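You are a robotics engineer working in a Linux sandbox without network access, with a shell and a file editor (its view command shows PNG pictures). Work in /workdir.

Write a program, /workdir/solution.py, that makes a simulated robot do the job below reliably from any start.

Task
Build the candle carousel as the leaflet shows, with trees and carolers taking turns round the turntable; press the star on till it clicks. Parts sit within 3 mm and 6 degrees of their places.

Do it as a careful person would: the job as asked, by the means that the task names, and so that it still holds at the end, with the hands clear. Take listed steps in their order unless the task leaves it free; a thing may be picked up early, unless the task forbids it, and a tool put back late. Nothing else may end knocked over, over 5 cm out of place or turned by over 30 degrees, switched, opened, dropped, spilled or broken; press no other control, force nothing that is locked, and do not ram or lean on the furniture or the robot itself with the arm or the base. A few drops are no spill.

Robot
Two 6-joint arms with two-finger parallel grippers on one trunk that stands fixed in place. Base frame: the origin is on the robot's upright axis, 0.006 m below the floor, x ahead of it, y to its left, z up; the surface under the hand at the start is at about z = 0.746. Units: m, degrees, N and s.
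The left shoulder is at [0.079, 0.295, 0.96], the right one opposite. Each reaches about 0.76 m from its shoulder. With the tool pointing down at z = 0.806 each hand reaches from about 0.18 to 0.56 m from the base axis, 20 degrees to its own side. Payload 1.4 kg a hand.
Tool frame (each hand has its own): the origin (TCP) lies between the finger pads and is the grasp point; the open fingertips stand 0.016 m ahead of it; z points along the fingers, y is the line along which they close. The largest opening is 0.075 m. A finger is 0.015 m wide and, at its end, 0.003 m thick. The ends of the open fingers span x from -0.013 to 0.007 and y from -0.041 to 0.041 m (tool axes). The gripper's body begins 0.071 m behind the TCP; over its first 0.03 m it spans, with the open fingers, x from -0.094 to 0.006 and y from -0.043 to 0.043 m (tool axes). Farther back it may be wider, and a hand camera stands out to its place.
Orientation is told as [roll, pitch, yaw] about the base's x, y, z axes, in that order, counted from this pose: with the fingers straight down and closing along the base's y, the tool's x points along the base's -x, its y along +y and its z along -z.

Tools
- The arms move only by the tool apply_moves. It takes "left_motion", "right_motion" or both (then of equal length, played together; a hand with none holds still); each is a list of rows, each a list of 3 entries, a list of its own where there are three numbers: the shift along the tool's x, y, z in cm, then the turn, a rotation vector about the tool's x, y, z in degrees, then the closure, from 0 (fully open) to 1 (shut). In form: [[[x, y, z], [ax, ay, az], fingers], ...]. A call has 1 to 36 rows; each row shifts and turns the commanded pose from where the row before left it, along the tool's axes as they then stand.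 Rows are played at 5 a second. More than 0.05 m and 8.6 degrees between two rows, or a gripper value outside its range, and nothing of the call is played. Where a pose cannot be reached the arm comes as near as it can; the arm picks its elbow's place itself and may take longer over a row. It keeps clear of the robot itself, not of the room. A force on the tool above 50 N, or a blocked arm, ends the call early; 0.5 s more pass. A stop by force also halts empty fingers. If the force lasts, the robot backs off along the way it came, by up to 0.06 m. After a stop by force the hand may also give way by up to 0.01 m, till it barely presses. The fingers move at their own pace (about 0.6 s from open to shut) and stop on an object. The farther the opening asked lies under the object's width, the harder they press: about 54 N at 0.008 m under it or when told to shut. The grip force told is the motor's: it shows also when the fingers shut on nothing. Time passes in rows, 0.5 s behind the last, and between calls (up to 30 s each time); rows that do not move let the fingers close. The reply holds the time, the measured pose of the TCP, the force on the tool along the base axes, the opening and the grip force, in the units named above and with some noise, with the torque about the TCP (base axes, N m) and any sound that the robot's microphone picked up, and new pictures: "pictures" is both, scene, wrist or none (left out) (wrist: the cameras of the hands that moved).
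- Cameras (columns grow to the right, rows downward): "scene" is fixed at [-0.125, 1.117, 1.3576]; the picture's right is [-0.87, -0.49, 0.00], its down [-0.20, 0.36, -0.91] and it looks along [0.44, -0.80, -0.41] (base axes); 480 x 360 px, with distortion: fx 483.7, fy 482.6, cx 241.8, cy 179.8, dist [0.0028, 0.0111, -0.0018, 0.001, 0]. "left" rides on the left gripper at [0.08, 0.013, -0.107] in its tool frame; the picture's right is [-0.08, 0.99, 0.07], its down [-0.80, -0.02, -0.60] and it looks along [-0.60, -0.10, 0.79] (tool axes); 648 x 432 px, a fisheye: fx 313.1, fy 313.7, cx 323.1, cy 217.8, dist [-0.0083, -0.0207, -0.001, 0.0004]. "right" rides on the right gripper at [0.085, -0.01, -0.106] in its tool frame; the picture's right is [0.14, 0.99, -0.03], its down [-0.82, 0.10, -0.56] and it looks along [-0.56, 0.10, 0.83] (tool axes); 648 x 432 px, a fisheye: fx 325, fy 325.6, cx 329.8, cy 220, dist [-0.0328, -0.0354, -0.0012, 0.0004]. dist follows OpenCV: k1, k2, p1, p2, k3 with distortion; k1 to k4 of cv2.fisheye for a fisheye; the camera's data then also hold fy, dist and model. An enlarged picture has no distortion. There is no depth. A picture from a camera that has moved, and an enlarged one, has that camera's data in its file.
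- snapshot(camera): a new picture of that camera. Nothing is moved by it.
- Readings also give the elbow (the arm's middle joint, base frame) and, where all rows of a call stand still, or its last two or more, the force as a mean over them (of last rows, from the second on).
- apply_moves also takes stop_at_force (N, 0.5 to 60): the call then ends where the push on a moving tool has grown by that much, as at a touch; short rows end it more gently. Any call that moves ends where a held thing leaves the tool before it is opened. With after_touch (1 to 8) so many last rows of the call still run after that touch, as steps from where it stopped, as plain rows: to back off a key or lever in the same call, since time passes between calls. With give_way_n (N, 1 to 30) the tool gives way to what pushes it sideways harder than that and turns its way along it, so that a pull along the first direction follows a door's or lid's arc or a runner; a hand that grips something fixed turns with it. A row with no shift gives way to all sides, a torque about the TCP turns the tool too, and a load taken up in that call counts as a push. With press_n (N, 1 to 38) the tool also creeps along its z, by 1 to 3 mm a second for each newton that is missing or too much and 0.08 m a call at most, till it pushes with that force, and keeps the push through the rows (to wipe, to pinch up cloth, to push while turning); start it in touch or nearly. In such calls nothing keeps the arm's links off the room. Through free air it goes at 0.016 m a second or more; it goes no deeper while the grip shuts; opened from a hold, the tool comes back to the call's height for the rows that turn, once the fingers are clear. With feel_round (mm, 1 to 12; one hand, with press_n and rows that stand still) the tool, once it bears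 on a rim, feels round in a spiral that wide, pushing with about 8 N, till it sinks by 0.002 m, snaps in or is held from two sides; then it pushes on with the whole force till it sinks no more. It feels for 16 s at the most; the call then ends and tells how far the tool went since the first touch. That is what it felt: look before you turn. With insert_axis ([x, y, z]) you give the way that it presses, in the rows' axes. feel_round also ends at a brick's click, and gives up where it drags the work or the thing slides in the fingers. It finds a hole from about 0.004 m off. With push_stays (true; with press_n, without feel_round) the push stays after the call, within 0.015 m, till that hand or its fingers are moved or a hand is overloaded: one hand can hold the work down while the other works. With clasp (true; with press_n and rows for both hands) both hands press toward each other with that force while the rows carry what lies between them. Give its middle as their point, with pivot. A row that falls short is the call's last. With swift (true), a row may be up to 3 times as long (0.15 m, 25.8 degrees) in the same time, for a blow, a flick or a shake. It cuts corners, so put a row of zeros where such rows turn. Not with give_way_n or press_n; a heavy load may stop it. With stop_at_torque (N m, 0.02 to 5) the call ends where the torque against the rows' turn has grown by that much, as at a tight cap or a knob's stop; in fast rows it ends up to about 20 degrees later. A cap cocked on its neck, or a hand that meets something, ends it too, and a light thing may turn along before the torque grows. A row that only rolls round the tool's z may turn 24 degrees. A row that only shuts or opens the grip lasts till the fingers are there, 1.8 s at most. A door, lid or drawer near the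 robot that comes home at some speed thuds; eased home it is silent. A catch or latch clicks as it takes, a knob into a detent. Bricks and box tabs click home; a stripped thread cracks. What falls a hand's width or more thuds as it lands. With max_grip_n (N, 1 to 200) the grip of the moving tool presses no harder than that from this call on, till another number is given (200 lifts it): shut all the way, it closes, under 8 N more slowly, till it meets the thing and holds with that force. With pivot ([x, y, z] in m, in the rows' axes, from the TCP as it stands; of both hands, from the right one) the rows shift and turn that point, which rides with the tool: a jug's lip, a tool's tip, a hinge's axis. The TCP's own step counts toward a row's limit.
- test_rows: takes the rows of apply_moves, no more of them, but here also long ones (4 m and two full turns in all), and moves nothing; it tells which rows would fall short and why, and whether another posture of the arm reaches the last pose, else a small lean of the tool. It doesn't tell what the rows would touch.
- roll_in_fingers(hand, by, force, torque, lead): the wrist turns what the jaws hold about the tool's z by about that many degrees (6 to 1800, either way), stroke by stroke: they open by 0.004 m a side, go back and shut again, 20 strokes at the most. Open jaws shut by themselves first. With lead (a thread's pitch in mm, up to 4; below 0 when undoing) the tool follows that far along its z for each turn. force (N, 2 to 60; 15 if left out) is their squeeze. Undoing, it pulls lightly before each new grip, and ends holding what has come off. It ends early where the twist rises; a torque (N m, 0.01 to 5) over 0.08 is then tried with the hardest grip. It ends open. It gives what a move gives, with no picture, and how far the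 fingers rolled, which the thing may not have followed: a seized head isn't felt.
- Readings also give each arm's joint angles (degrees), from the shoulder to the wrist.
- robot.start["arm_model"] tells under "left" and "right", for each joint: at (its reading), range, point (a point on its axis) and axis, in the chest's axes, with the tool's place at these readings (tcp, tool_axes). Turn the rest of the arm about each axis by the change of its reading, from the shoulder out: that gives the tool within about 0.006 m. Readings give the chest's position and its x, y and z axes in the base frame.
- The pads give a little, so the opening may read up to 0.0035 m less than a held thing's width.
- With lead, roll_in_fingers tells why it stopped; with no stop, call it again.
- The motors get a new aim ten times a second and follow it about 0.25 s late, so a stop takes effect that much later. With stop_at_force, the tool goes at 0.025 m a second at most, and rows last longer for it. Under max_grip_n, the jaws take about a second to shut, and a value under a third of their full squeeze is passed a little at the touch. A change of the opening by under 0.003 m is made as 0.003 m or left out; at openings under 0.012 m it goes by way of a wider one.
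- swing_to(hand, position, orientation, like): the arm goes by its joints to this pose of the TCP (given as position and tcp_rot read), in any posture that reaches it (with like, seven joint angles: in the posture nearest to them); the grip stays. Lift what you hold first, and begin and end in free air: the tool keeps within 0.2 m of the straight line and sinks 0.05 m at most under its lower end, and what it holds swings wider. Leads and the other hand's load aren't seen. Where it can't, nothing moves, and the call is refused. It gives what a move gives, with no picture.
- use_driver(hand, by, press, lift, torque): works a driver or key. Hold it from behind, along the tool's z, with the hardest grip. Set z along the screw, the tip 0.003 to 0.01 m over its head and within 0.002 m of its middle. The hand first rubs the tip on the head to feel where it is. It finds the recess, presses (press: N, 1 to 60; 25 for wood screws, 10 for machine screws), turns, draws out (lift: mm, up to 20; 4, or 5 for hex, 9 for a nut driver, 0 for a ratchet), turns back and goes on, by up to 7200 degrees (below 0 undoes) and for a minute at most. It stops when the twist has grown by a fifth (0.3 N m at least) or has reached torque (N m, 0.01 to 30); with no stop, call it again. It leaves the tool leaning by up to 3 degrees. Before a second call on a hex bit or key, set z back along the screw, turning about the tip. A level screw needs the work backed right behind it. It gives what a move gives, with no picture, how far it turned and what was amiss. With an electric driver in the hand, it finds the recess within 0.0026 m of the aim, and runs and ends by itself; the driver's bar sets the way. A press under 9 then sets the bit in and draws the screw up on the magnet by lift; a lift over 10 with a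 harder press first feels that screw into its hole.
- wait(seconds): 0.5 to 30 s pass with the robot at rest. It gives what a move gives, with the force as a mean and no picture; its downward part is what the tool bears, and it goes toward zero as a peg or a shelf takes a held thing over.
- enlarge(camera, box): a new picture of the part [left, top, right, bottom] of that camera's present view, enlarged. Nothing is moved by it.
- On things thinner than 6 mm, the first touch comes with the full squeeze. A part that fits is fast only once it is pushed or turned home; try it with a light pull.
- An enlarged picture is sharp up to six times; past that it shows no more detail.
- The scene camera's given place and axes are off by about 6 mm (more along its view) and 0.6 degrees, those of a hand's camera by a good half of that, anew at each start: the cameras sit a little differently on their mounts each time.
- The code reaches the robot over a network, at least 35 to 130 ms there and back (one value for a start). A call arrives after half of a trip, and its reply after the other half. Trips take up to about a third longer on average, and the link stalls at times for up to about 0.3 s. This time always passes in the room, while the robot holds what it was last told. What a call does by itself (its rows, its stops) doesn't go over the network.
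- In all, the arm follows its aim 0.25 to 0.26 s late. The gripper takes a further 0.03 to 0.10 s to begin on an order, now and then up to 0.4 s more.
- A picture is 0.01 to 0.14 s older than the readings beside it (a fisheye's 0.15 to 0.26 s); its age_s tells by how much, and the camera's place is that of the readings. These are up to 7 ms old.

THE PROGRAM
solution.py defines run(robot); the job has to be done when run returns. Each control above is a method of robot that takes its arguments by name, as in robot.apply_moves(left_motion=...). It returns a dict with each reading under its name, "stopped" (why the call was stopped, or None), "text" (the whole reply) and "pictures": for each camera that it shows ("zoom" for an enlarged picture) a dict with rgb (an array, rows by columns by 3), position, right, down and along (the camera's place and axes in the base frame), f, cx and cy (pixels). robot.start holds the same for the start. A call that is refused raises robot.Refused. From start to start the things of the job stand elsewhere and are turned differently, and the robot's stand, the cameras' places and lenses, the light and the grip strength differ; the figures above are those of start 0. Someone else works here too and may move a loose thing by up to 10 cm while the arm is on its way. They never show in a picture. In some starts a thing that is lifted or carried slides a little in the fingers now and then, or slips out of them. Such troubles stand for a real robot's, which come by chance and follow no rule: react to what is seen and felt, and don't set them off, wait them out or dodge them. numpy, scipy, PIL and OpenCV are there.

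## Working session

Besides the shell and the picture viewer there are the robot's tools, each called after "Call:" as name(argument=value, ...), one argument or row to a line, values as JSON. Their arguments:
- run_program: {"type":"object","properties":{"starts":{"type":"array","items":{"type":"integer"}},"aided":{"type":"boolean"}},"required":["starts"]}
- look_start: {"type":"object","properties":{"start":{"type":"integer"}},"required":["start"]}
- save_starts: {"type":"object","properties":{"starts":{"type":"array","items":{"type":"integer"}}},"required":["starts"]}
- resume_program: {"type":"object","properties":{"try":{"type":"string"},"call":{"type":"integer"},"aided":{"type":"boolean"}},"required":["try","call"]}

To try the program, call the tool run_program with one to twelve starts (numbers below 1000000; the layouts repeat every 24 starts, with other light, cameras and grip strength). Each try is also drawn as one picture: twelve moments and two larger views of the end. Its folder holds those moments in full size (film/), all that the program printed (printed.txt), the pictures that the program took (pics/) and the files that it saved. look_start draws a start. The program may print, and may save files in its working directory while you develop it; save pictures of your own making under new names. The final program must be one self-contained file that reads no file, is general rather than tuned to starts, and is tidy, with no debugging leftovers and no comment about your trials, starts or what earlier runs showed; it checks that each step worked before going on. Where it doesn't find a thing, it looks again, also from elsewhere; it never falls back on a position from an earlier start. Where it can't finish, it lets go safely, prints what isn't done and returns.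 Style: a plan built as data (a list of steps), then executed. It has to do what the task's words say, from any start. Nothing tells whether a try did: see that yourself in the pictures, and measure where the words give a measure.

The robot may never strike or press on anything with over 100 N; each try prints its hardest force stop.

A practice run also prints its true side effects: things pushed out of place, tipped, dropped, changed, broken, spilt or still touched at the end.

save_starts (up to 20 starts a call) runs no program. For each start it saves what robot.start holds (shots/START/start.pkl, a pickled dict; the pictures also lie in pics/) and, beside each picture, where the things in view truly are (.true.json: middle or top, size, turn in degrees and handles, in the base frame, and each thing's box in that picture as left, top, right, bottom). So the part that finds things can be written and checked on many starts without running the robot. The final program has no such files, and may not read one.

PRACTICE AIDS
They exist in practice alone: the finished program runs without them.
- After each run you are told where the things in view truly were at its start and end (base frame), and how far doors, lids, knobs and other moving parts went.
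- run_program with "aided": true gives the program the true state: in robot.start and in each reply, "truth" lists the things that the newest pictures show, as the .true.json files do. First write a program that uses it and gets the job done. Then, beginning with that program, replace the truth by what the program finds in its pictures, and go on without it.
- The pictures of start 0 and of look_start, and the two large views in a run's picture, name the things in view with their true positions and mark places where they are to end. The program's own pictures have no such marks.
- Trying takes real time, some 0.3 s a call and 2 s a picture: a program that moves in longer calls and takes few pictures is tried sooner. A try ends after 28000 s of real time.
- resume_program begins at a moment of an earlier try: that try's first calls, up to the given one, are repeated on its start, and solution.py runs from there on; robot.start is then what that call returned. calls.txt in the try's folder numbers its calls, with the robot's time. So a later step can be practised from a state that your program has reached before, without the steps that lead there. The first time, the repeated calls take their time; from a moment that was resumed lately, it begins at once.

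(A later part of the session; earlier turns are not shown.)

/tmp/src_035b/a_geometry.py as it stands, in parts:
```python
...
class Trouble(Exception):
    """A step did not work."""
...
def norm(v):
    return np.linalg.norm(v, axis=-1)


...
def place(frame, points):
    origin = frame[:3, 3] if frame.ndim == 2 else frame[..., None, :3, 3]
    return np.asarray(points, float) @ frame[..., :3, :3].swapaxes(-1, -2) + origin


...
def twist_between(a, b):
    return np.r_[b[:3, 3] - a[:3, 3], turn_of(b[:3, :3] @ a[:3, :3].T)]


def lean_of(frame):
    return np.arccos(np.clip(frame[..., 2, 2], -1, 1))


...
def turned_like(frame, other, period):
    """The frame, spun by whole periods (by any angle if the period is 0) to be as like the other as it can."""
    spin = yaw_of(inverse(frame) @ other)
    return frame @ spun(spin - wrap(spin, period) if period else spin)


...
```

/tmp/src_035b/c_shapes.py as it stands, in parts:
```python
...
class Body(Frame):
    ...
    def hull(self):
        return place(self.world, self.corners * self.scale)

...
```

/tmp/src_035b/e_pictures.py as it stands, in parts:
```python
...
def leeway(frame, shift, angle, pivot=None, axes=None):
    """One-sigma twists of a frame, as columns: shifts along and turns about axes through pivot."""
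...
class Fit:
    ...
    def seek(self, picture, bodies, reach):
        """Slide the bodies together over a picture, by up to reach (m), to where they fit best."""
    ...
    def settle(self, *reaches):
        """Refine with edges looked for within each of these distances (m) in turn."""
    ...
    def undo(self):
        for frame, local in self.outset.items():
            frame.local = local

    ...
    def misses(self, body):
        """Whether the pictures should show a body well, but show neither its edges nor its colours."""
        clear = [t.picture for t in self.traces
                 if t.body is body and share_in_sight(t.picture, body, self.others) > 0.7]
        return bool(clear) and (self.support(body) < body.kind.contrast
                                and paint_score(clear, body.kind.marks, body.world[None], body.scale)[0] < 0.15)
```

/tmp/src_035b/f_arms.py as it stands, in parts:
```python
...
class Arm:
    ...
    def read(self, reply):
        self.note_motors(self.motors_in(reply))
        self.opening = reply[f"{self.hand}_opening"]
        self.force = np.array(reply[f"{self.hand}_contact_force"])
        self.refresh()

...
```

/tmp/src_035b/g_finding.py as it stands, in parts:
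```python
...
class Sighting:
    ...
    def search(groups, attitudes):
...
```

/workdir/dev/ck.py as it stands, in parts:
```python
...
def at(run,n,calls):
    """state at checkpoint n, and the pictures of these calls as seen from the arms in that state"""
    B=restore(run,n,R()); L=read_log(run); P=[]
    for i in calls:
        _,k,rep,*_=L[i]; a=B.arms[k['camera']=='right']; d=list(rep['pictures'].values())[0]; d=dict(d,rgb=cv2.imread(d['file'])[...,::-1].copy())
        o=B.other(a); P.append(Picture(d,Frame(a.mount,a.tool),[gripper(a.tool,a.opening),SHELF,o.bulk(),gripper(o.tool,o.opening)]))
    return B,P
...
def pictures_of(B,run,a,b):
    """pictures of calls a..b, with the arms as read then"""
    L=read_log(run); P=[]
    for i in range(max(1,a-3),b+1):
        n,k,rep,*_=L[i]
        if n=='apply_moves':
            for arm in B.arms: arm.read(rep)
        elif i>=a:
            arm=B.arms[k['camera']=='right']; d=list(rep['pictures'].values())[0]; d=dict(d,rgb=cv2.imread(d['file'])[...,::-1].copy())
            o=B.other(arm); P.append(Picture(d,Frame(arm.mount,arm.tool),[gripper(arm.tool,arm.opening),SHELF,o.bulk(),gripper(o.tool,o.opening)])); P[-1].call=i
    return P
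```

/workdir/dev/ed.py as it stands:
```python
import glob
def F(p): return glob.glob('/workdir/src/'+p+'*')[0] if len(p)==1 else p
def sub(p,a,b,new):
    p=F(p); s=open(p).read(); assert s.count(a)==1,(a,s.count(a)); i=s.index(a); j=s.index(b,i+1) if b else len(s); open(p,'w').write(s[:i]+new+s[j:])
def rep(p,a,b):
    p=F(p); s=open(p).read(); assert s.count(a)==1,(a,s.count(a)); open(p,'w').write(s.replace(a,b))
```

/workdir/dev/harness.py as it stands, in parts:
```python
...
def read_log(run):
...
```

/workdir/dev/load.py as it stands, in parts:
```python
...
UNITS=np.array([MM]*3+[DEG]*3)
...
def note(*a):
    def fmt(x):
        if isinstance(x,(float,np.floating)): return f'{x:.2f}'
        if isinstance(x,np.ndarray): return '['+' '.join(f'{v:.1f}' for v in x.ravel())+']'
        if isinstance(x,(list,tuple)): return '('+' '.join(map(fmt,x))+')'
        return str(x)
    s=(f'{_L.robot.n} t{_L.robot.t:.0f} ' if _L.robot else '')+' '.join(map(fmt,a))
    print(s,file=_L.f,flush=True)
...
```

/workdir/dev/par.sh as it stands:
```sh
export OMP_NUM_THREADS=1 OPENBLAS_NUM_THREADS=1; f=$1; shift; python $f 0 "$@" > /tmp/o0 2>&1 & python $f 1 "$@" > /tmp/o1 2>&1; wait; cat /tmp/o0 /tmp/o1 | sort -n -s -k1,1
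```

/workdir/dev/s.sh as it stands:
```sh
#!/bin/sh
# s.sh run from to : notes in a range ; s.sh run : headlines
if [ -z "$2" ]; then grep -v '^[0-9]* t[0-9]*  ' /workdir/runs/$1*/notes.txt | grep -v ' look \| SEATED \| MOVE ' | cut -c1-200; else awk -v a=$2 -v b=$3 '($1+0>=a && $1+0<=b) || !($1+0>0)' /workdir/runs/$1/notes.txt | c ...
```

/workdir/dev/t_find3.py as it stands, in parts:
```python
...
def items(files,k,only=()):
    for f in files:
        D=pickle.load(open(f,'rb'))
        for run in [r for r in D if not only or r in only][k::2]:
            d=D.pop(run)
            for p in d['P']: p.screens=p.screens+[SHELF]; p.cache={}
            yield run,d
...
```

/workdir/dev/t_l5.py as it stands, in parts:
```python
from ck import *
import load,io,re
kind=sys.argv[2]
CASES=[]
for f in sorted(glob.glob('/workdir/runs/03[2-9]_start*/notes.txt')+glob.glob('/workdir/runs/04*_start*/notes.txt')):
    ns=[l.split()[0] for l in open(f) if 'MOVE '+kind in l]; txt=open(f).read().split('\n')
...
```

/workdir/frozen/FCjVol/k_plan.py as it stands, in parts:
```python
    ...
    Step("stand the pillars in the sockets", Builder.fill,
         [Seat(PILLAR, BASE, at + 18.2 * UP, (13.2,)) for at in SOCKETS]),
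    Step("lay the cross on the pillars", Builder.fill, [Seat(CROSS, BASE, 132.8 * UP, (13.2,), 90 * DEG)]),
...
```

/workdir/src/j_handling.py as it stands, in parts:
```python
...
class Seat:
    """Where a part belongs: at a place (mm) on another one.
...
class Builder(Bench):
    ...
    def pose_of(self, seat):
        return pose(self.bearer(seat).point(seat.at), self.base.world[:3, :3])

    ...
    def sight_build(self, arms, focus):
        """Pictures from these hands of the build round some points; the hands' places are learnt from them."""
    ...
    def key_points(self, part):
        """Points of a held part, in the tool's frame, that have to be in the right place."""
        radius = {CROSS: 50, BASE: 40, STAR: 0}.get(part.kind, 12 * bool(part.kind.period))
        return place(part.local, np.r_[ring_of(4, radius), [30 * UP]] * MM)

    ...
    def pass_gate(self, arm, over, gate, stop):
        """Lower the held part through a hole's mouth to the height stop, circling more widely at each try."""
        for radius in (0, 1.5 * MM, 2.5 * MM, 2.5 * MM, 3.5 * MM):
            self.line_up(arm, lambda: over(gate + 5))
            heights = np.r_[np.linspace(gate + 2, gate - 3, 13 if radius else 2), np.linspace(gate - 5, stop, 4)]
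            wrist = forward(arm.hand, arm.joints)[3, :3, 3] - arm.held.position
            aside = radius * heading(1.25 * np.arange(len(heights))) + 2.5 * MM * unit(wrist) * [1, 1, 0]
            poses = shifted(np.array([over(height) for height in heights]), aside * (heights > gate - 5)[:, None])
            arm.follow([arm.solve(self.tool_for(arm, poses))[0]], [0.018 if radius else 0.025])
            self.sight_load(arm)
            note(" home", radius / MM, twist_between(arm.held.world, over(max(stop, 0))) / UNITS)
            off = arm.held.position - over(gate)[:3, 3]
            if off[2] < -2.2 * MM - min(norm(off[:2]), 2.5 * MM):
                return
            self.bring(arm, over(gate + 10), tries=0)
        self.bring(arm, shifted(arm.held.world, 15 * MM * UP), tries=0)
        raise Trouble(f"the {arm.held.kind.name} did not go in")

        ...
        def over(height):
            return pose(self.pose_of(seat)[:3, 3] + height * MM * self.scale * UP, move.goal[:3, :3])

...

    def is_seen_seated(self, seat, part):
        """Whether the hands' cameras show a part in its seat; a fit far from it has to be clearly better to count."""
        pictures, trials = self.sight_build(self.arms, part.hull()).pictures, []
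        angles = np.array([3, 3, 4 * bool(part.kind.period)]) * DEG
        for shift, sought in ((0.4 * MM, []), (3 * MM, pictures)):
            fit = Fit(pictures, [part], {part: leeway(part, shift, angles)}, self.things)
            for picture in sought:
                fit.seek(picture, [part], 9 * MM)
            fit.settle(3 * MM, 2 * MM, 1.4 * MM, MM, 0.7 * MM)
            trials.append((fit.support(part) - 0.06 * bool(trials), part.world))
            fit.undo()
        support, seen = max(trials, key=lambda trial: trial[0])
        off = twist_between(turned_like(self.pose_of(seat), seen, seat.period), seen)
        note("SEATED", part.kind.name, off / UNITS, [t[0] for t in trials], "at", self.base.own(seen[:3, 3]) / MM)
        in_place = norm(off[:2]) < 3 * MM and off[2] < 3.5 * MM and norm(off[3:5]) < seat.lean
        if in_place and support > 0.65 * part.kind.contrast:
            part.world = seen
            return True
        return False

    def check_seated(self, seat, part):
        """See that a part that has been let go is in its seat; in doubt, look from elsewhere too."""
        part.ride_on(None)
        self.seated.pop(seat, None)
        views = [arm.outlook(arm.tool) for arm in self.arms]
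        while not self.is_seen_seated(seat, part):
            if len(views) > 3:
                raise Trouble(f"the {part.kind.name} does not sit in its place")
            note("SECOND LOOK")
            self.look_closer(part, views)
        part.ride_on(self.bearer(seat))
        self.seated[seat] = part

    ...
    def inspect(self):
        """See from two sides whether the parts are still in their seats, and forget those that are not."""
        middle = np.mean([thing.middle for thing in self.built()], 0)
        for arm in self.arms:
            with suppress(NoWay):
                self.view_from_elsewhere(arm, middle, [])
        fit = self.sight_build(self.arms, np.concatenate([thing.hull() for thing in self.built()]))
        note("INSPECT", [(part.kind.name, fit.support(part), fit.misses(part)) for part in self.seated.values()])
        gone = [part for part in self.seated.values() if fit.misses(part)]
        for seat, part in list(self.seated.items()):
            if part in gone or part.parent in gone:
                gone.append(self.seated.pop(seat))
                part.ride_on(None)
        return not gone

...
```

```bash
cd /workdir/dev && sed -i 's/^        out.append(.,..join/        IMS.extend(draw(p,[arm.held],self.things,up=2,crop=True) for p in keep[0].pictures if len(out)<3 and sys.argv[3:])\n&/; s/^CASES=\[\]/CASES=[]; IMS=[]/' t_l5.py && echo 'if IMS: sheet(IMS,6,330)' >> t_l5.py && python t_l5.py 0 star 034_start136:504 x 035_start138:558 x 035_start123:588; cd ..; sh dev/s.sh 034_start136 504 560 170 | grep "lined\|home\|build 2"; sh dev/s.sh 035_start138 558 610 170 | grep "lined\|home\|build 2"
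```

```text
136:504 0.59(173),0.52(61)/1 -0° | 0.70,0.29/26 -0° | 0.64,0.40/26 0° | 0.69,0.46/26 -1° | 0.66,0.43/1 0° | 0.56,0.48/26 1° | 0.65,0.47/1 -1°
138:558 0.70(144),0.28(53)/26 4° | 0.62,0.42/26 0° | 0.59,0.47/26 -1° | 0.64,0.34/26 1° | 0.64,0.53/3 0° | 0.72,0.22/26 -1° | 0.71,0.45/3 1°
123:588 0.63(129),0.56(27)/2 8° | 0.48,0.61/1 -5° | 0.55,0.76/12 5° | 0.70,0.53/2 -0° | 0.68,0.53/2 -0° | 0.68,0.49/26 0° | 0.70,0.50/4 -0° | 0.77,0.47/9 1° | 0.63,0.65/1 2°
504 t766   build 2 0.74 ([-0.0 0.0 0.3 0.0 -0.0 -0.0] [-0.4 -1.5 0.1 0.2 0.2 -0.1])
521 t800   build 2 0.79 ([-3.0 -1.2 -0.9 -0.5 -0.4 -0.1] [0.0 -0.2 -0.0 0.0 0.0 0.0])
526 t806   build 2 0.78 ([0.8 0.8 -0.8 -0.2 0.1 0.1] [-0.1 0.2 -0.2 -0.0 -0.0 -0.0])
526 t806  lined up [-1.1 -0.3 1.4 1.4 -0.7 -7.0]
529 t809   build 2 0.79 ([-0.7 -0.4 0.1 0.3 0.0 0.0] [0.1 -0.1 0.1 -0.0 -0.0 0.0])
529 t809  lined up [0.7 0.1 -0.2 -1.1 0.5 6.1]
532 t814   build 2 0.80 ([-0.5 0.6 0.3 -0.4 -0.1 -0.0] [-0.5 0.6 0.3 -0.1 -0.1 -0.0])
532 t814  home 0.00 [1.9 -1.7 -7.9 2.7 1.7 -2.4]
539 t821   build 2 0.73 ([-0.8 -1.7 -0.2 -0.1 0.1 0.8] [0.8 -1.1 -0.6 0.2 0.1 0.1])
539 t821  lined up [-1.7 4.9 3.6 -1.1 -1.0 -2.4]
542 t824   build 2 0.79 ([1.4 1.1 -0.2 0.3 0.1 -0.5] [-0.1 0.3 0.1 -0.0 -0.0 -0.0])
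542 t824  lined up [-0.5 -0.4 0.6 -1.5 -0.4 5.6]
545 t832   build 2 0.79 ([0.2 0.3 0.4 -0.2 -0.0 -0.3] [-0.1 -0.0 -0.0 0.0 -0.0 -0.0])
545 t832  home 1.50 [0.1 0.3 0.0 1.7 -0.5 -2.8]
549 t837   build 2 0.77 ([0.5 0.4 -0.4 0.0 -0.0 0.3] [-0.2 0.1 -0.0 -0.0 -0.0 -0.0])
574 t819   build 2 0.71 ([-0.3 -0.9 -1.7 -0.3 -0.4 -0.4] [-0.2 0.8 -0.0 -0.1 -0.0 0.1])
577 t822   build 2 0.67 ([1.2 1.4 0.4 -0.1 -0.2 -0.1] [-0.9 0.3 0.2 -0.1 -0.2 -0.0])
577 t822  lined up [-0.5 -0.9 -0.3 0.2 -1.7 -2.6]
581 t827   build 2 0.69 ([0.3 0.8 -1.3 0.0 -0.0 0.1] [-0.2 0.4 0.3 -0.1 -0.1 -0.0])
581 t827  lined up [-0.7 -0.6 2.1 -0.6 1.8 4.1]
584 t831   build 2 0.58 ([-2.5 1.1 1.3 -0.2 0.3 -0.1] [-1.6 2.8 2.2 -0.6 -0.3 -0.0])
584 t831  home 0.00 [0.4 -0.6 -8.1 2.6 1.2 -3.7]
589 t836   build 2 0.63 ([0.1 -1.6 -0.2 0.0 -0.2 1.0] [2.5 -3.0 -2.4 0.7 0.6 -0.1])
589 t836  lined up [-1.1 3.9 1.3 -1.2 -0.1 5.8]
593 t839   build 2 0.64 ([1.3 0.2 -0.3 -0.0 0.1 0.0] [-0.3 0.4 0.3 -0.1 -0.1 0.1])
593 t839  lined up [-0.7 0.3 0.9 0.1 -0.4 -6.2]
596 t845   build 2 0.73 ([-0.3 -0.3 -0.1 -0.0 -0.1 -0.8] [-0.3 0.4 0.2 -0.0 -0.1 0.1])
596 t845  home 1.50 [-0.8 0.6 -0.3 0.4 0.4 3.6]
600 t849   build 2 0.68 ([1.1 0.4 0.1 0.2 0.0 0.0] [-0.2 -0.6 -0.0 0.1 0.0 -0.2])
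```

View /tmp/m.png

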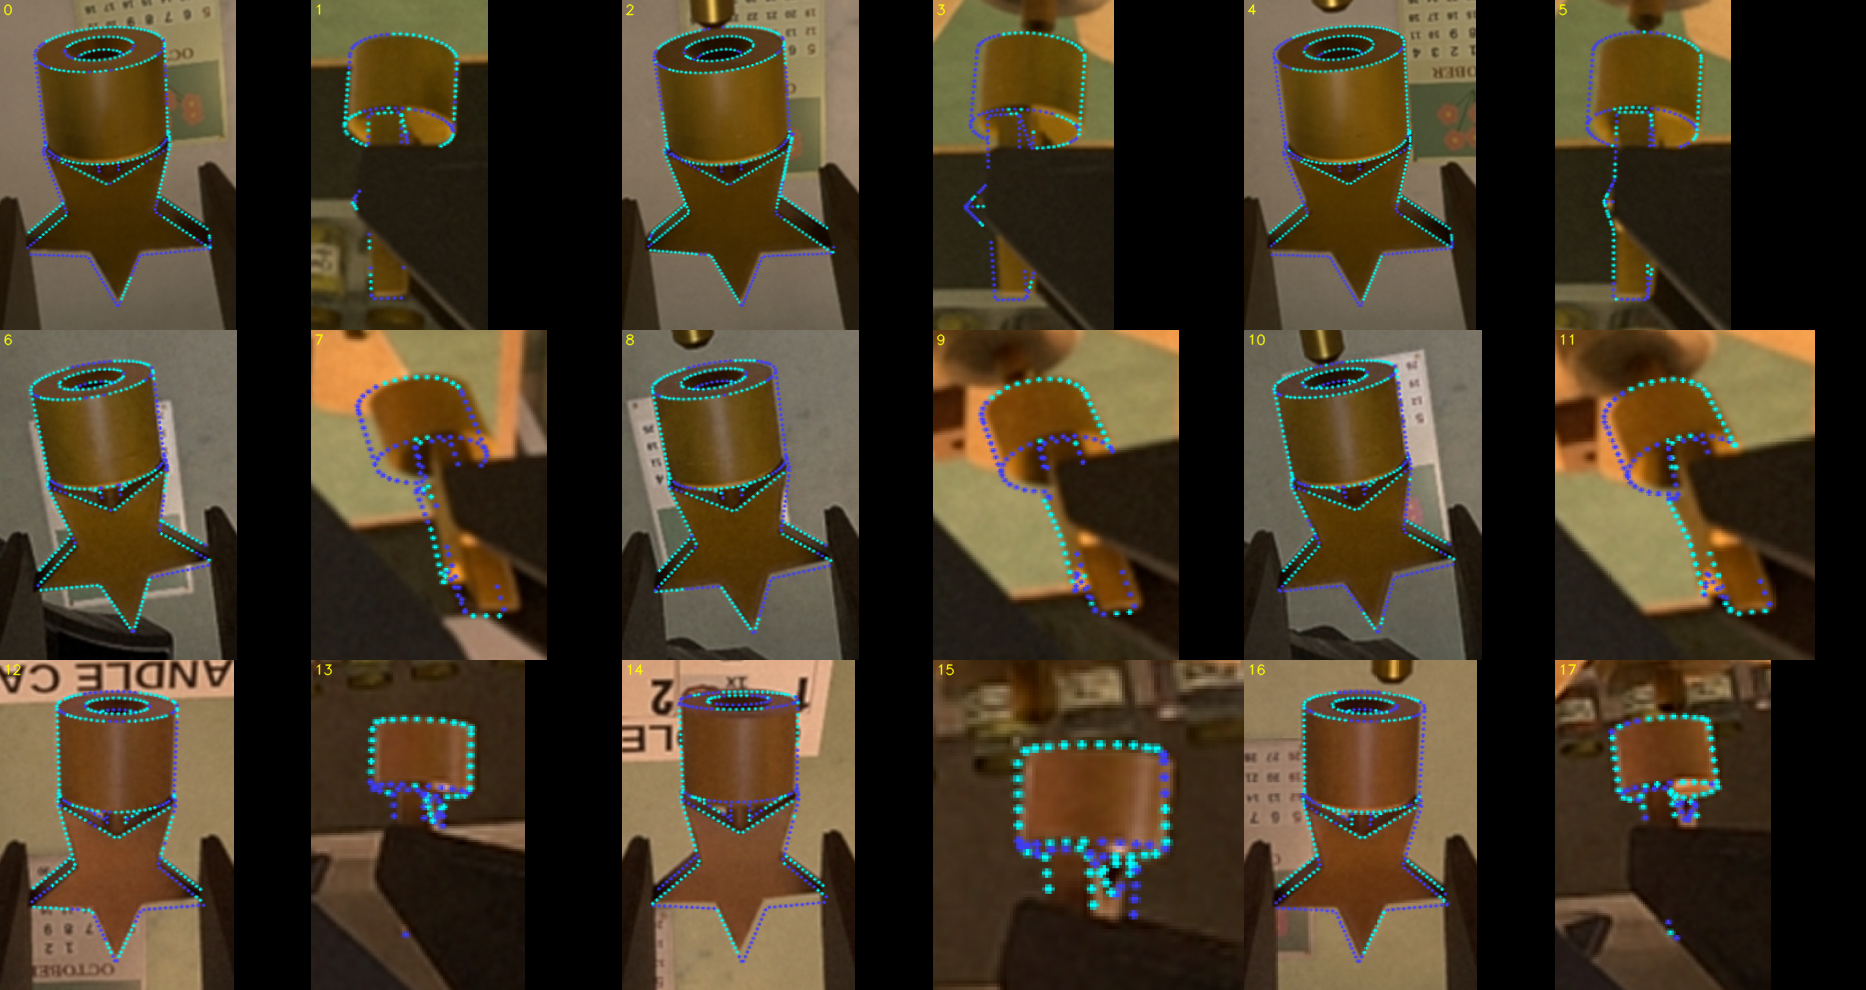

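```bash
cd /workdir && python - <<'E'
import glob,re,numpy as np
for f in sorted(glob.glob('runs/0[23]*_start*/notes.txt')):
    if int(f[5:8])<26: continue
    L=open(f).read().split('\n'); kind=None; last=None
    for l in L:
        m=re.search(r'MOVE (\w+)',l)
        if m: kind=m[1]; last=None
        m=re.search(r' home ([\d.]+) \[(.*?)\]',l)
        if m: last=np.array(m[2].split(),float)
        if 'SEATED' in l and last is not None:
            if np.hypot(*last[:2])>2.3 or last[2]<-2.5 or np.hypot(*last[3:5])>3.5: print(f[5:18],kind,last,'|',l[:110])
            last=None
E
```

```text
026_start55/n pillar [ 0.1  0.5 -3.5  0.  -0.3  0. ] | 290 t403 SEATED pillar [0.1 -0.3 0.1 -0.1 0.4 -0.0] (0.73 0.67) at [-48.0 -48.4 18.3]
026_start55/n fan [-0.6 -3.4  0.3 -0.   0.5 -0.3] | 529 t731 SEATED fan [-1.4 2.4 -0.3 -0.3 0.1 0.2] (0.77 0.71) at [1.1 0.4 176.4]
026_start56/n pillar [-0.   0.3 -3.6 -0.2 -0.1  0.1] | 281 t505 SEATED pillar [-0.1 -0.1 0.0 -0.3 -0.0 0.0] (0.69 0.63) at [-48.2 -48.2 18.2]
026_start56/n fan [-1.9 -1.4  0.3 -0.4  0.7 -0.2] | 511 t809 SEATED fan [-0.9 -0.7 -0.5 0.2 0.1 -0.9] (0.72 0.66) at [0.8 -1.0 176.4]
026_start56/n star [-6.6  0.3 -1.1  0.7 -0.2  2.6] | 590 t962 SEATED star [0.5 -0.6 0.3 -0.3 0.4 -2.6] (0.64 0.59) at [0.9 -1.8 210.2]
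026_start58/n pillar [-0.2  0.1 -3.6 -0.  -0.   0.3] | 225 t309 SEATED pillar [-0.1 0.3 0.1 -0.5 0.5 0.0] (0.74 0.68) at [-48.1 -47.8 18.3]
026_start58/n candle [ 0.   0.3 -3.3  0.1 -0.1  0.3] | 414 t548 SEATED candle [0.0 -0.1 -0.1 0.6 -0.1 0.0] (0.77 0.73) at [-85.0 -0.1 18.7]
026_start60/n pillar [-1.1  0.3 -2.8  0.3  0.1 -0.2] | 254 t363 SEATED pillar [-0.1 0.1 0.1 -0.0 1.7 -0.0] (0.74 0.68) at [-48.1 -48.0 18.3]
028_start69/n fan [-2.3 -1.8  0.3 -0.2  0.4 -0.1] | 498 t725 SEATED fan [1.2 0.7 -0.3 -0.0 0.3 0.3] (0.78 0.72) at [1.8 0.6 176.6]
028_start70/n pillar [-0.7  0.7 -3.3  0.   0.1 -0.1] | 333 t563 SEATED pillar [-0.2 0.1 0.1 -0.1 0.0 0.0] (0.78 0.72) at [-48.3 -48.0 18.3]
029_start65/n pillar [-1.2  0.8 -3.3  2.2  2.  -0. ] | 399 t794 SEATED pillar [0.1 0.1 0.1 -0.3 -0.2 0.0] (0.75 0.69) at [-48.0 -47.9 18.3]
029_start66/n pillar [-0.5  0.  -3.8  0.2 -0.1 -0.1] | 255 t406 SEATED pillar [0.5 -0.1 0.1 -0.1 0.1 0.0] (0.74 0.68) at [48.6 48.2 18.3]
029_start68/n fan [-3.3 -4.5  0.7 -0.7  0.4 -0. ] | 491 t706 SEATED fan [0.9 0.2 -0.6 0.2 0.6 0.1] (0.76 0.70) at [2.0 -0.7 176.4]
029_start71/n pillar [ 0.3  0.2 -3.4 -0.1 -0.4 -0.1] | 244 t394 SEATED pillar [-0.1 0.1 -0.1 -0.3 0.2 0.0] (0.72 0.66) at [-48.1 -48.0 18.1]
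029_start71/n candle [-2.4 -4.2 -0.5 -0.7 -0.1 -0.1] | 610 t922 SEATED candle [0.1 -3.1 -0.1 1.1 -0.2 -0.0] (0.39 0.73) at [-85.9 -3.2 18.7]
029_start72/n candle [-2.2 -2.1  2.7  0.1 -0.2 -0.1] | 489 t730 SEATED candle [-2.6 -1.9 0.1 -1.3 1.7 0.0] (0.43 0.46) at [-87.7 -1.5 18.9]
030_start73/n pillar [-0.8  1.2 -3.1  2.6  2.9  0.2] | 328 t502 SEATED pillar [-0.3 -0.2 0.1 0.2 0.3 0.0] (0.73 0.67) at [-48.5 47.9 18.3]
030_start73/n cross [-4.4  0.4 -0.9  0.1  0.5 -0.2] | 355 t541 SEATED cross [1.1 0.2 -0.1 0.0 0.0 -0.0] (0.79 0.73) at [1.2 -0.0 132.7]
030_start73/n candle [-0.6 -0.2 -3.  -0.   0.1 -0.1] | 416 t618 SEATED candle [-0.1 0.1 0.1 0.0 -0.3 -0.0] (0.78 0.72) at [84.9 0.1 18.9]
030_start74/n pillar [-0.1  0.  -3.4 -0.2  0.2 -0.1] | 307 t481 SEATED pillar [0.1 0.1 -0.0 -0.3 -0.2 0.0] (0.72 0.66) at [-47.9 48.2 18.2]
030_start89/n pillar [-0.4  1.1 -3.  -0.  -0.  -0.1] | 294 t481 SEATED pillar [-0.1 -0.2 -0.2 -1.3 -0.3 -0.0] (0.65 0.59) at [-48.1 -48.3 18.0]
030_start95/n pillar [ 0.  -0.2 -3.2 -0.4 -0.6  0. ] | 231 t421 SEATED pillar [-0.3 0.3 -0.2 0.1 0.5 -0.0] (0.71 0.65) at [47.9 -47.7 18.0]
030_start95/n pillar [ 0.3 -0.2 -3.4 -2.  -0.9 -0. ] | 254 t453 SEATED pillar [-0.2 0.1 -0.6 -0.4 0.5 0.0] (0.60 0.54) at [-48.3 -47.9 17.6]
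030_start95/n pillar [ 0.1  0.4 -3.5 -0.2  0.   0. ] | 303 t520 SEATED pillar [-0.1 -0.3 -0.2 -0.2 0.2 0.0] (0.66 0.60) at [-48.3 47.8 18.0]
030_start96/n pillar [-0.3  0.9 -3.6  0.9  0.3 -0.2] | 338 t554 SEATED pillar [-0.1 -0.2 0.2 0.2 0.8 -0.0] (0.65 0.59) at [-48.2 -48.3 18.4]
030_start96/n pillar [ 0.   0.6 -8.2 -0.  -0.1 -0.2] | 372 t596 SEATED pillar [-0.3 -0.4 -0.1 -0.1 -0.0 -0.0] (0.67 0.61) at [47.8 47.7 18.1]
032_start119/ pillar [ 0.2  0.5 -3.4 -0.2 -0.4 -0.1] | 286 t452 SEATED pillar [0.0 -0.4 -0.1 -0.4 0.6 0.0] (0.68 0.63) at [-48.2 -48.5 18.1]
032_start119/ pillar [ 0.5  0.4 -3.3  0.1  0.  -0.2] | 344 t523 SEATED pillar [-0.3 -0.3 0.1 -0.5 -0.1 0.0] (0.68 0.62) at [-48.5 47.9 18.3]
032_start78/n pillar [-0.1  0.5 -3.3 -0.2  0.4  0. ] | 304 t476 SEATED pillar [-0.3 0.1 0.1 0.1 0.6 -0.0] (0.72 0.66) at [-48.4 -48.0 18.3]
032_start78/n cross [-1.8  1.8 -0.6  0.3  0.1 -0.1] | 353 t541 SEATED cross [0.3 -0.8 0.1 0.1 0.0 -0.2] (0.77 0.71) at [0.2 -0.8 132.9]
032_start92/n spindle [-1.4 -3.5  0.3 -1.1  0.1  0. ] | 356 t515 SEATED spindle [0.9 0.3 -0.0 -0.1 -0.0 0.0] (0.85 0.81) at [0.9 0.3 36.9]
032_start94/n pillar [-0.2  0.2 -3.4  0.4 -0.2 -0.1] | 358 t545 SEATED pillar [0.1 0.1 -0.1 0.0 0.4 -0.0] (0.76 0.70) at [-48.0 -48.0 18.1]
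033_start127/ pillar [-2.9  1.2 -4.5  1.5  3.1  0. ] | 258 t409 SEATED pillar [0.2 0.1 -0.0 -0.0 0.2 -0.0] (0.75 0.68) at [48.3 48.2 18.2]
033_start127/ pillar [-0.5  1.4 -3.2  3.8  1.8 -0.1] | 281 t440 SEATED pillar [-0.5 0.2 0.0 -0.2 0.2 -0.0] (0.74 0.67) at [-48.6 -47.8 18.2]
033_start127/ spindle [-1.   0.1 -7.  -0.5 -0.5 -0.1] | 371 t557 SEATED spindle [0.2 -0.2 -0.2 -0.2 0.3 0.0] (0.83 0.78) at [0.2 -0.3 36.7]
033_start128/ cross [-2.3 -0.2 -0.2 -0.   0.   0.2] | 346 t557 SEATED cross [1.4 0.0 0.1 -0.0 0.1 -0.0] (0.78 0.72) at [1.4 -0.1 132.9]
033_start128/ candle [-0.9  0.1 -3.5  0.1  0.2 -0.1] | 434 t681 SEATED candle [0.3 -0.4 -0.2 0.2 -0.4 -0.0] (0.83 0.73) at [85.3 -0.5 18.6]
033_start129/ fan [-4.9 -4.  -7.1 -1.3  1.7 -0. ] | 515 t719 SEATED fan [0.6 1.4 -0.3 -0.3 -0.3 -0.0] (0.75 0.69) at [-0.9 0.2 176.5]
033_start129/ star [ 1.1 -2.8  0.6 -4.6 -1.6  0.1] | 543 t762 SEATED star [0.3 0.6 -0.4 0.9 -0.6 0.9] (0.56 0.51) at [-0.6 1.3 209.3]
033_start130/ pillar [-0.1  0.4 -3.5  0.1  0.3  0.1] | 283 t424 SEATED pillar [0.1 -0.4 0.1 -0.3 0.3 -0.0] (0.73 0.67) at [-48.1 -48.5 18.3]
033_start131/ candle [-2.3 -2.4 -1.9 -0.   0.   0. ] | 480 t754 SEATED candle [-0.9 0.7 -0.6 1.1 1.7 -0.0] (0.62 0.65) at [-86.1 0.5 18.2]
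033_start131/ fan [-2.6 -1.1  0.5 -0.3  0.1  0.2] | 504 t791 SEATED fan [1.6 -0.2 -0.5 -0.2 0.5 -0.1] (0.81 0.75) at [2.3 0.6 176.4]
033_start132/ pillar [-1.1  0.8 -3.2  0.1  0.4 -0.1] | 273 t435 SEATED pillar [-0.2 -0.3 1.7 1.1 -0.4 -0.0] (0.62 0.55) at [-48.3 -48.3 20.0]
034_start133/ candle [ 0.   0.4 -2.9  0.   0.1  0.1] | 429 t672 SEATED candle [0.2 -0.2 0.3 0.4 0.0 0.0] (0.70 0.66) at [0.2 -85.1 19.1]
034_start135/ fan [-1.9 -1.5  0.5 -0.7  0.4 -0. ] | 539 t813 SEATED fan [-2.2 -1.5 -0.4 0.3 -0.4 0.0] (0.77 0.71) at [0.1 -1.4 176.4]
034_start136/ pillar [ -0.1   0.  -11.2   0.6   0.3  -0. ] | 231 t383 SEATED pillar [-0.1 0.0 -0.1 -1.4 0.4 0.0] (0.75 0.69) at [48.0 -48.1 18.1]
034_start137/ pillar [-0.9  0.9 -2.7  2.1  2.   0.4] | 338 t725 SEATED pillar [0.1 -0.2 -0.1 0.4 0.7 -0.0] (0.78 0.72) at [-48.0 -48.3 18.1]
034_start152/ pillar [-0.3  0.  -3.4  0.2  0.4 -0.2] | 275 t437 SEATED pillar [-0.1 0.2 0.0 0.7 1.1 0.0] (0.59 0.53) at [48.1 48.3 18.2]
034_start152/ pillar [-0.9  1.  -3.5  0.2  0.3 -0. ] | 299 t468 SEATED pillar [-0.1 0.2 -0.0 -0.8 -0.9 -0.0] (0.64 0.58) at [-48.1 48.3 18.2]
035_start120/ fan [-0.6 -3.3  0.3 -0.2  0.4 -0.1] | 535 t815 SEATED fan [-1.6 0.9 -0.4 -0.1 -0.2 2.2] (0.78 0.72) at [0.6 -0.5 176.4]
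035_start121/ pillar [-1.2  1.1 -3.5  0.3  0.1  0.1] | 299 t432 SEATED pillar [-0.1 0.2 0.2 -0.5 1.2 0.0] (0.73 0.68) at [-48.2 48.3 18.4]
035_start121/ spindle [-4.2  3.5  2.  -0.1  0.3 -0.1] | 358 t505 SEATED spindle [0.4 -0.6 -0.1 -0.3 0.1 0.0] (0.73 0.54) at [0.3 -0.7 36.8]
035_start121/ candle [-1.1 -0.6 -2.7 -0.2 -0.1 -0.1] | 384 t538 SEATED candle [0.1 -0.1 0.0 -0.4 0.2 0.0] (0.74 0.70) at [85.1 -0.1 18.8]
035_start122/ pillar [ 0.5 -0.5 -0.2 -2.3 -3.2 -0.1] | 314 t474 SEATED pillar [-0.1 0.0 -0.8 -0.5 0.6 0.0] (0.72 0.65) at [-48.1 48.1 17.4]
035_start122/ cross [-2.2 -1.3 -0.4 -0.1  0.1  0.1] | 339 t504 SEATED cross [0.9 0.5 0.1 -0.0 0.0 -0.0] (0.74 0.68) at [1.1 0.2 132.9]
035_start123/ pillar [-1.3  0.6 -3.6 -0.2 -0.4 -0.2] | 312 t468 SEATED pillar [-0.3 0.4 0.4 3.2 3.4 0.0] (0.33 0.68) at [-48.3 48.6 18.6]
035_start123/ cross [-1.5 -5.6 -7.4 -6.7 -1.5 -1.9] | 337 t505 SEATED cross [1.9 1.8 0.8 1.0 -1.8 2.3] (0.21 0.06) at [2.1 1.7 133.6]
035_start123/ candle [-0.6  0.  -3.6 -0.1 -0.1 -0.2] | 492 t738 SEATED candle [0.0 -0.2 0.3 -0.2 0.2 -0.0] (0.75 0.70) at [85.0 -0.2 19.1]
035_start123/ star [ 3.7 -0.4 -0.   0.5 -1.2  0.5] | 637 t961 SEATED star [-1.7 -1.3 -12.6 -0.5 0.0 -1.7] (0.12 0.14) at [-4.7 -4.9 196.5]
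035_start138/ pillar [ 0.1  0.4 -3.8  0.2 -0.   0.1] | 287 t419 SEATED pillar [0.0 -0.3 0.1 0.4 -0.0 0.0] (0.75 0.68) at [48.2 47.8 18.3]
035_start138/ candle [-0.3  0.  -3.2  0.1  0.1  0.1] | 429 t592 SEATED candle [-0.1 -0.2 -0.1 -0.1 -0.3 0.0] (0.80 0.73) at [84.9 -0.2 18.7]
035_start139/ pillar [-0.2 -0.2 -3.2 -0.1 -0.4 -0. ] | 224 t381 SEATED pillar [0.3 0.4 -0.2 -0.0 -0.1 0.0] (0.75 0.70) at [48.3 -47.7 18.0]
```

```bash
cd /workdir/dev && python - <<'E'
from ed import *
rep('j','''            off = arm.held.position - over(gate)[:3, 3]
            if off[2] < -2.2 * MM - min(norm(off[:2]), 2.5 * MM):
                return
''','''            rim = place(arm.tool.world, self.key_points(arm.held)[:-1]) - over(gate)[:3, 3]
            beside = norm(rim.mean(0)[:2])
            if rim[:, 2].max() < -2.2 * MM - min(beside, 2.5 * MM) and beside < 8 * MM:
                return
''')
sub('j','    def is_seen_seated(self','    def check_seated','''    def sight_part(self, part, pictures):
        """A part's pose in pictures, and its support; a fit far from the known pose has to be clearly better."""
        angles, trials = np.array([3, 3, 4 * bool(part.kind.period)]) * DEG, []
        for shift, sought in ((0.4 * MM, []), (3 * MM, pictures)):
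            fit = Fit(pictures, [part], {part: leeway(part, shift, angles)}, self.things)
            for picture in sought:
                fit.seek(picture, [part], 9 * MM)
            fit.settle(3 * MM, 2 * MM, 1.4 * MM, MM, 0.7 * MM)
            trials.append((part.world, fit.support(part) - 0.06 * bool(trials)))
            fit.undo()
        return max(trials, key=lambda trial: trial[1])

    def leaning_pillars(self, pictures):
        """Till the cross holds them, pillars may come to lean in their sockets."""
        if any(seat.kind is CROSS for seat in self.seated):
            return []
        sights = {seat: self.sight_part(part, pictures) for seat, part in self.seated.items() if seat.kind is PILLAR}
        note("  pillars", [(lean_of(seen) / DEG, support) for seen, support in sights.values()])
        return [self.seated[seat] for seat, (seen, support) in sights.items()
                if support > PILLAR.contrast and lean_of(seen) > seat.lean]

    def is_seen_seated(self, seat, part):
        """Whether the hands' cameras show a part in its seat."""
        pictures = self.sight_build(self.arms, part.hull()).pictures
        if part.kind is CROSS and self.leaning_pillars(pictures):
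            raise Trouble("a pillar's tip is not in its hole")
        seen, support = self.sight_part(part, pictures)
        off = twist_between(turned_like(self.pose_of(seat), seen, seat.period), seen)
        note("SEATED", part.kind.name, off / UNITS, support, "at", self.base.own(seen[:3, 3]) / MM)
        in_place = norm(off[:2]) < 3 * MM and off[2] < 3.5 * MM and norm(off[3:5]) < seat.lean
        if in_place and support > 0.65 * part.kind.contrast:
            part.world = seen
            return True
        return False

''')
rep('j','''        gone = [part for part in self.seated.values() if fit.misses(part)]
''','''        gone = [part for part in self.seated.values() if fit.misses(part)] + self.leaning_pillars(fit.pictures)
''')
rep('k','''[Seat(PILLAR, BASE, at + 18.2 * UP, (13.2,)) for at in SOCKETS]''','''[Seat(PILLAR, BASE, at + 18.2 * UP, (13.2,), lean=2.8 * DEG) for at in SOCKETS]''')
E
cat > t_pil.py <<'E'
from ck import *
import load,io,re
CASES=[]
for f in sorted(glob.glob('/workdir/runs/03[2-9]_start*/notes.txt')):
    CASES+=[(f.split('/')[-2],int(l.split()[0])) for l in open(f) if 'MOVE spindle' in l or 'MOVE cross' in l or 'TROUBLE lay' in l]
for run,n in CASES[int(sys.argv[1])::2]:
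    L=read_log(run)
    if L[n][0]=='apply_moves' or L[n-1][0]=='apply_moves': continue
    try: B,P=at(run,n,[n-1,n])
    except Exception as e: print(run,n,repr(e)[:80]); continue
    t=time.time(); o=[]
    for s,p in B.seated.items():
        if p.kind is PILLAR:
            p.solids=PILLAR.solids; p.world=B.pose_of(s)
            seen,sup=B.sight_part(p,P); o.append('%.1f° %.2f'%(lean_of(seen)/DEG,sup))
    print(run[9:],n,'X' if any(s.kind is CROSS for s in B.seated) else '-',' | '.join(o),'%.1fs'%(time.time()-t))
E
sed -i 's/import load,io,re/import load,io,re,time/' t_pil.py; sh par.sh t_pil.py
```

```text
76 364 - 0.1° 0.76 | 0.2° 0.80 | 0.1° 0.79 | 0.3° 0.77 0.7s
76 391 X 0.2° 0.77 | 0.2° 0.76 | 0.2° 0.80 | 0.1° 0.79 0.5s
77 314 - 0.3° 0.72 | 0.2° 0.82 | 0.1° 0.78 | 0.1° 0.73 0.7s
77 338 X 0.2° 0.83 | 0.2° 0.77 | 0.1° 0.81 | 0.1° 0.81 0.6s
78 327 - 0.1° 0.71 | 0.2° 0.79 | 0.1° 0.79 | 0.3° 0.73 0.7s
78 353 X 0.3° 0.78 | 0.2° 0.72 | 0.1° 0.76 | 0.1° 0.75 0.6s
92 290 - 0.2° 0.78 | 0.1° 0.77 | 0.2° 0.74 | 0.3° 0.78 0.6s
92 315 X 0.1° 0.81 | 0.2° 0.87 | 0.1° 0.81 | 0.1° 0.78 0.6s
94 383 - 0.3° 0.74 | 0.1° 0.77 | 0.1° 0.73 | 0.7° 0.76 0.7s
94 410 X 0.4° 0.80 | 0.0° 0.75 | 0.2° 0.85 | 0.2° 0.75 0.6s
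119 344 - 0.4° 0.71 | 0.1° 0.68 | 0.1° 0.78 | 0.5° 0.70 0.8s
119 372 X 0.1° 0.73 | 0.1° 0.77 | 0.2° 0.72 | 0.1° 0.76 0.7s
120 304 - 0.3° 0.74 | 0.1° 0.77 | 0.1° 0.78 | 0.2° 0.77 0.7s
120 370 X 0.1° 0.73 | 0.1° 0.77 | 0.2° 0.78 | 0.1° 0.76 0.6s
121 299 - 0.1° 0.75 | 0.1° 0.83 | 0.2° 0.77 | 1.3° 0.77 0.6s
121 325 X 0.2° 0.74 | 0.2° 0.79 | 0.1° 0.78 | 0.4° 0.77 0.6s
122 314 - 0.1° 0.68 | 0.2° 0.73 | 0.1° 0.81 | 0.7° 0.75 0.6s
122 339 X 0.1° 0.75 | 0.1° 0.75 | 0.1° 0.73 | 0.0° 0.78 0.5s
123 312 - 0.3° 0.76 | 0.2° 0.81 | 0.1° 0.83 | 4.7° 0.72 0.6s
123 346 - 3.3° 0.65 | 0.2° 0.70 | 0.8° 0.73 | 5.7° 0.76 0.6s
123 401 X 6.4° 0.70 | 1.0° 0.86 | 0.2° 0.79 | 0.9° 0.80 0.6s
127 312 - 0.2° 0.79 | 0.1° 0.80 | 0.1° 0.76 | 0.6° 0.76 0.7s
127 338 X 0.1° 0.75 | 0.2° 0.80 | 0.0° 0.78 | 0.2° 0.82 0.6s
128 321 - 0.5° 0.63 | 0.2° 0.76 | 0.1° 0.81 | 0.6° 0.75 0.6s
128 346 X 0.1° 0.70 | 0.2° 0.77 | 0.3° 0.76 | 0.1° 0.78 0.6s
129 320 - 0.2° 0.79 | 0.0° 0.78 | 0.1° 0.78 | 0.1° 0.75 0.6s
129 348 X 0.2° 0.68 | 0.2° 0.83 | 0.2° 0.75 | 0.2° 0.82 0.6s
130 329 - 0.3° 0.76 | 0.2° 0.76 | 0.1° 0.80 | 0.3° 0.77 0.6s
130 355 X 0.2° 0.76 | 0.3° 0.82 | 0.2° 0.80 | 0.1° 0.82 0.6s
131 315 - 0.2° 0.81 | 0.1° 0.82 | 0.1° 0.78 | 0.1° 0.76 0.7s
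131 340 X 0.2° 0.78 | 0.3° 0.78 | 0.2° 0.77 | 0.2° 0.78 0.5s
132 297 - 0.2° 0.66 | 0.1° 0.84 | 0.2° 0.82 | 0.4° 0.78 0.7s
132 321 X 0.2° 0.79 | 0.1° 0.85 | 0.0° 0.81 | 0.2° 0.81 0.6s
133 316 - 0.1° 0.63 | 0.2° 0.77 | 0.2° 0.75 | 0.6° 0.69 0.7s
133 344 X 0.3° 0.76 | 0.1° 0.79 | 0.0° 0.77 | 0.1° 0.80 0.6s
134 324 - 0.3° 0.83 | 0.2° 0.78 | 0.1° 0.77 | 0.1° 0.69 0.7s
134 350 X 0.1° 0.72 | 0.1° 0.73 | 0.2° 0.74 | 0.0° 0.74 0.5s
135 336 - 0.2° 0.72 | 0.1° 0.80 | 0.2° 0.79 | 0.2° 0.76 0.7s
135 364 X 0.2° 0.73 | 0.3° 0.78 | 0.1° 0.77 | 0.0° 0.78 0.5s
136 313 - 0.1° 0.73 | 0.2° 0.72 | 0.2° 0.80 | 1.3° 0.76 0.6s
136 339 X 0.1° 0.80 | 0.1° 0.81 | 0.1° 0.77 | 0.0° 0.78 0.6s
137 364 - 0.3° 0.72 | 0.1° 0.78 | 0.1° 0.78 | 0.2° 0.73 0.6s
137 391 X 0.3° 0.72 | 0.2° 0.80 | 0.1° 0.77 | 0.1° 0.81 0.6s
138 343 - 0.3° 0.75 | 0.2° 0.81 | 0.2° 0.76 | 0.6° 0.76 0.6s
138 368 X 0.2° 0.75 | 0.2° 0.79 | 0.2° 0.79 | 0.2° 0.80 0.5s
139 311 - 0.4° 0.70 | 0.2° 0.84 | 0.1° 0.79 | 0.4° 0.79 0.6s
139 335 X 0.2° 0.79 | 0.2° 0.74 | 0.2° 0.80 | 0.2° 0.79 0.6s
152 299 - 0.3° 0.74 | 0.2° 0.70 | 0.1° 0.80 | 1.1° 0.67 0.6s
152 325 X 0.1° 0.65 | 0.1° 0.75 | 0.2° 0.78 | 0.0° 0.74 0.6s
```

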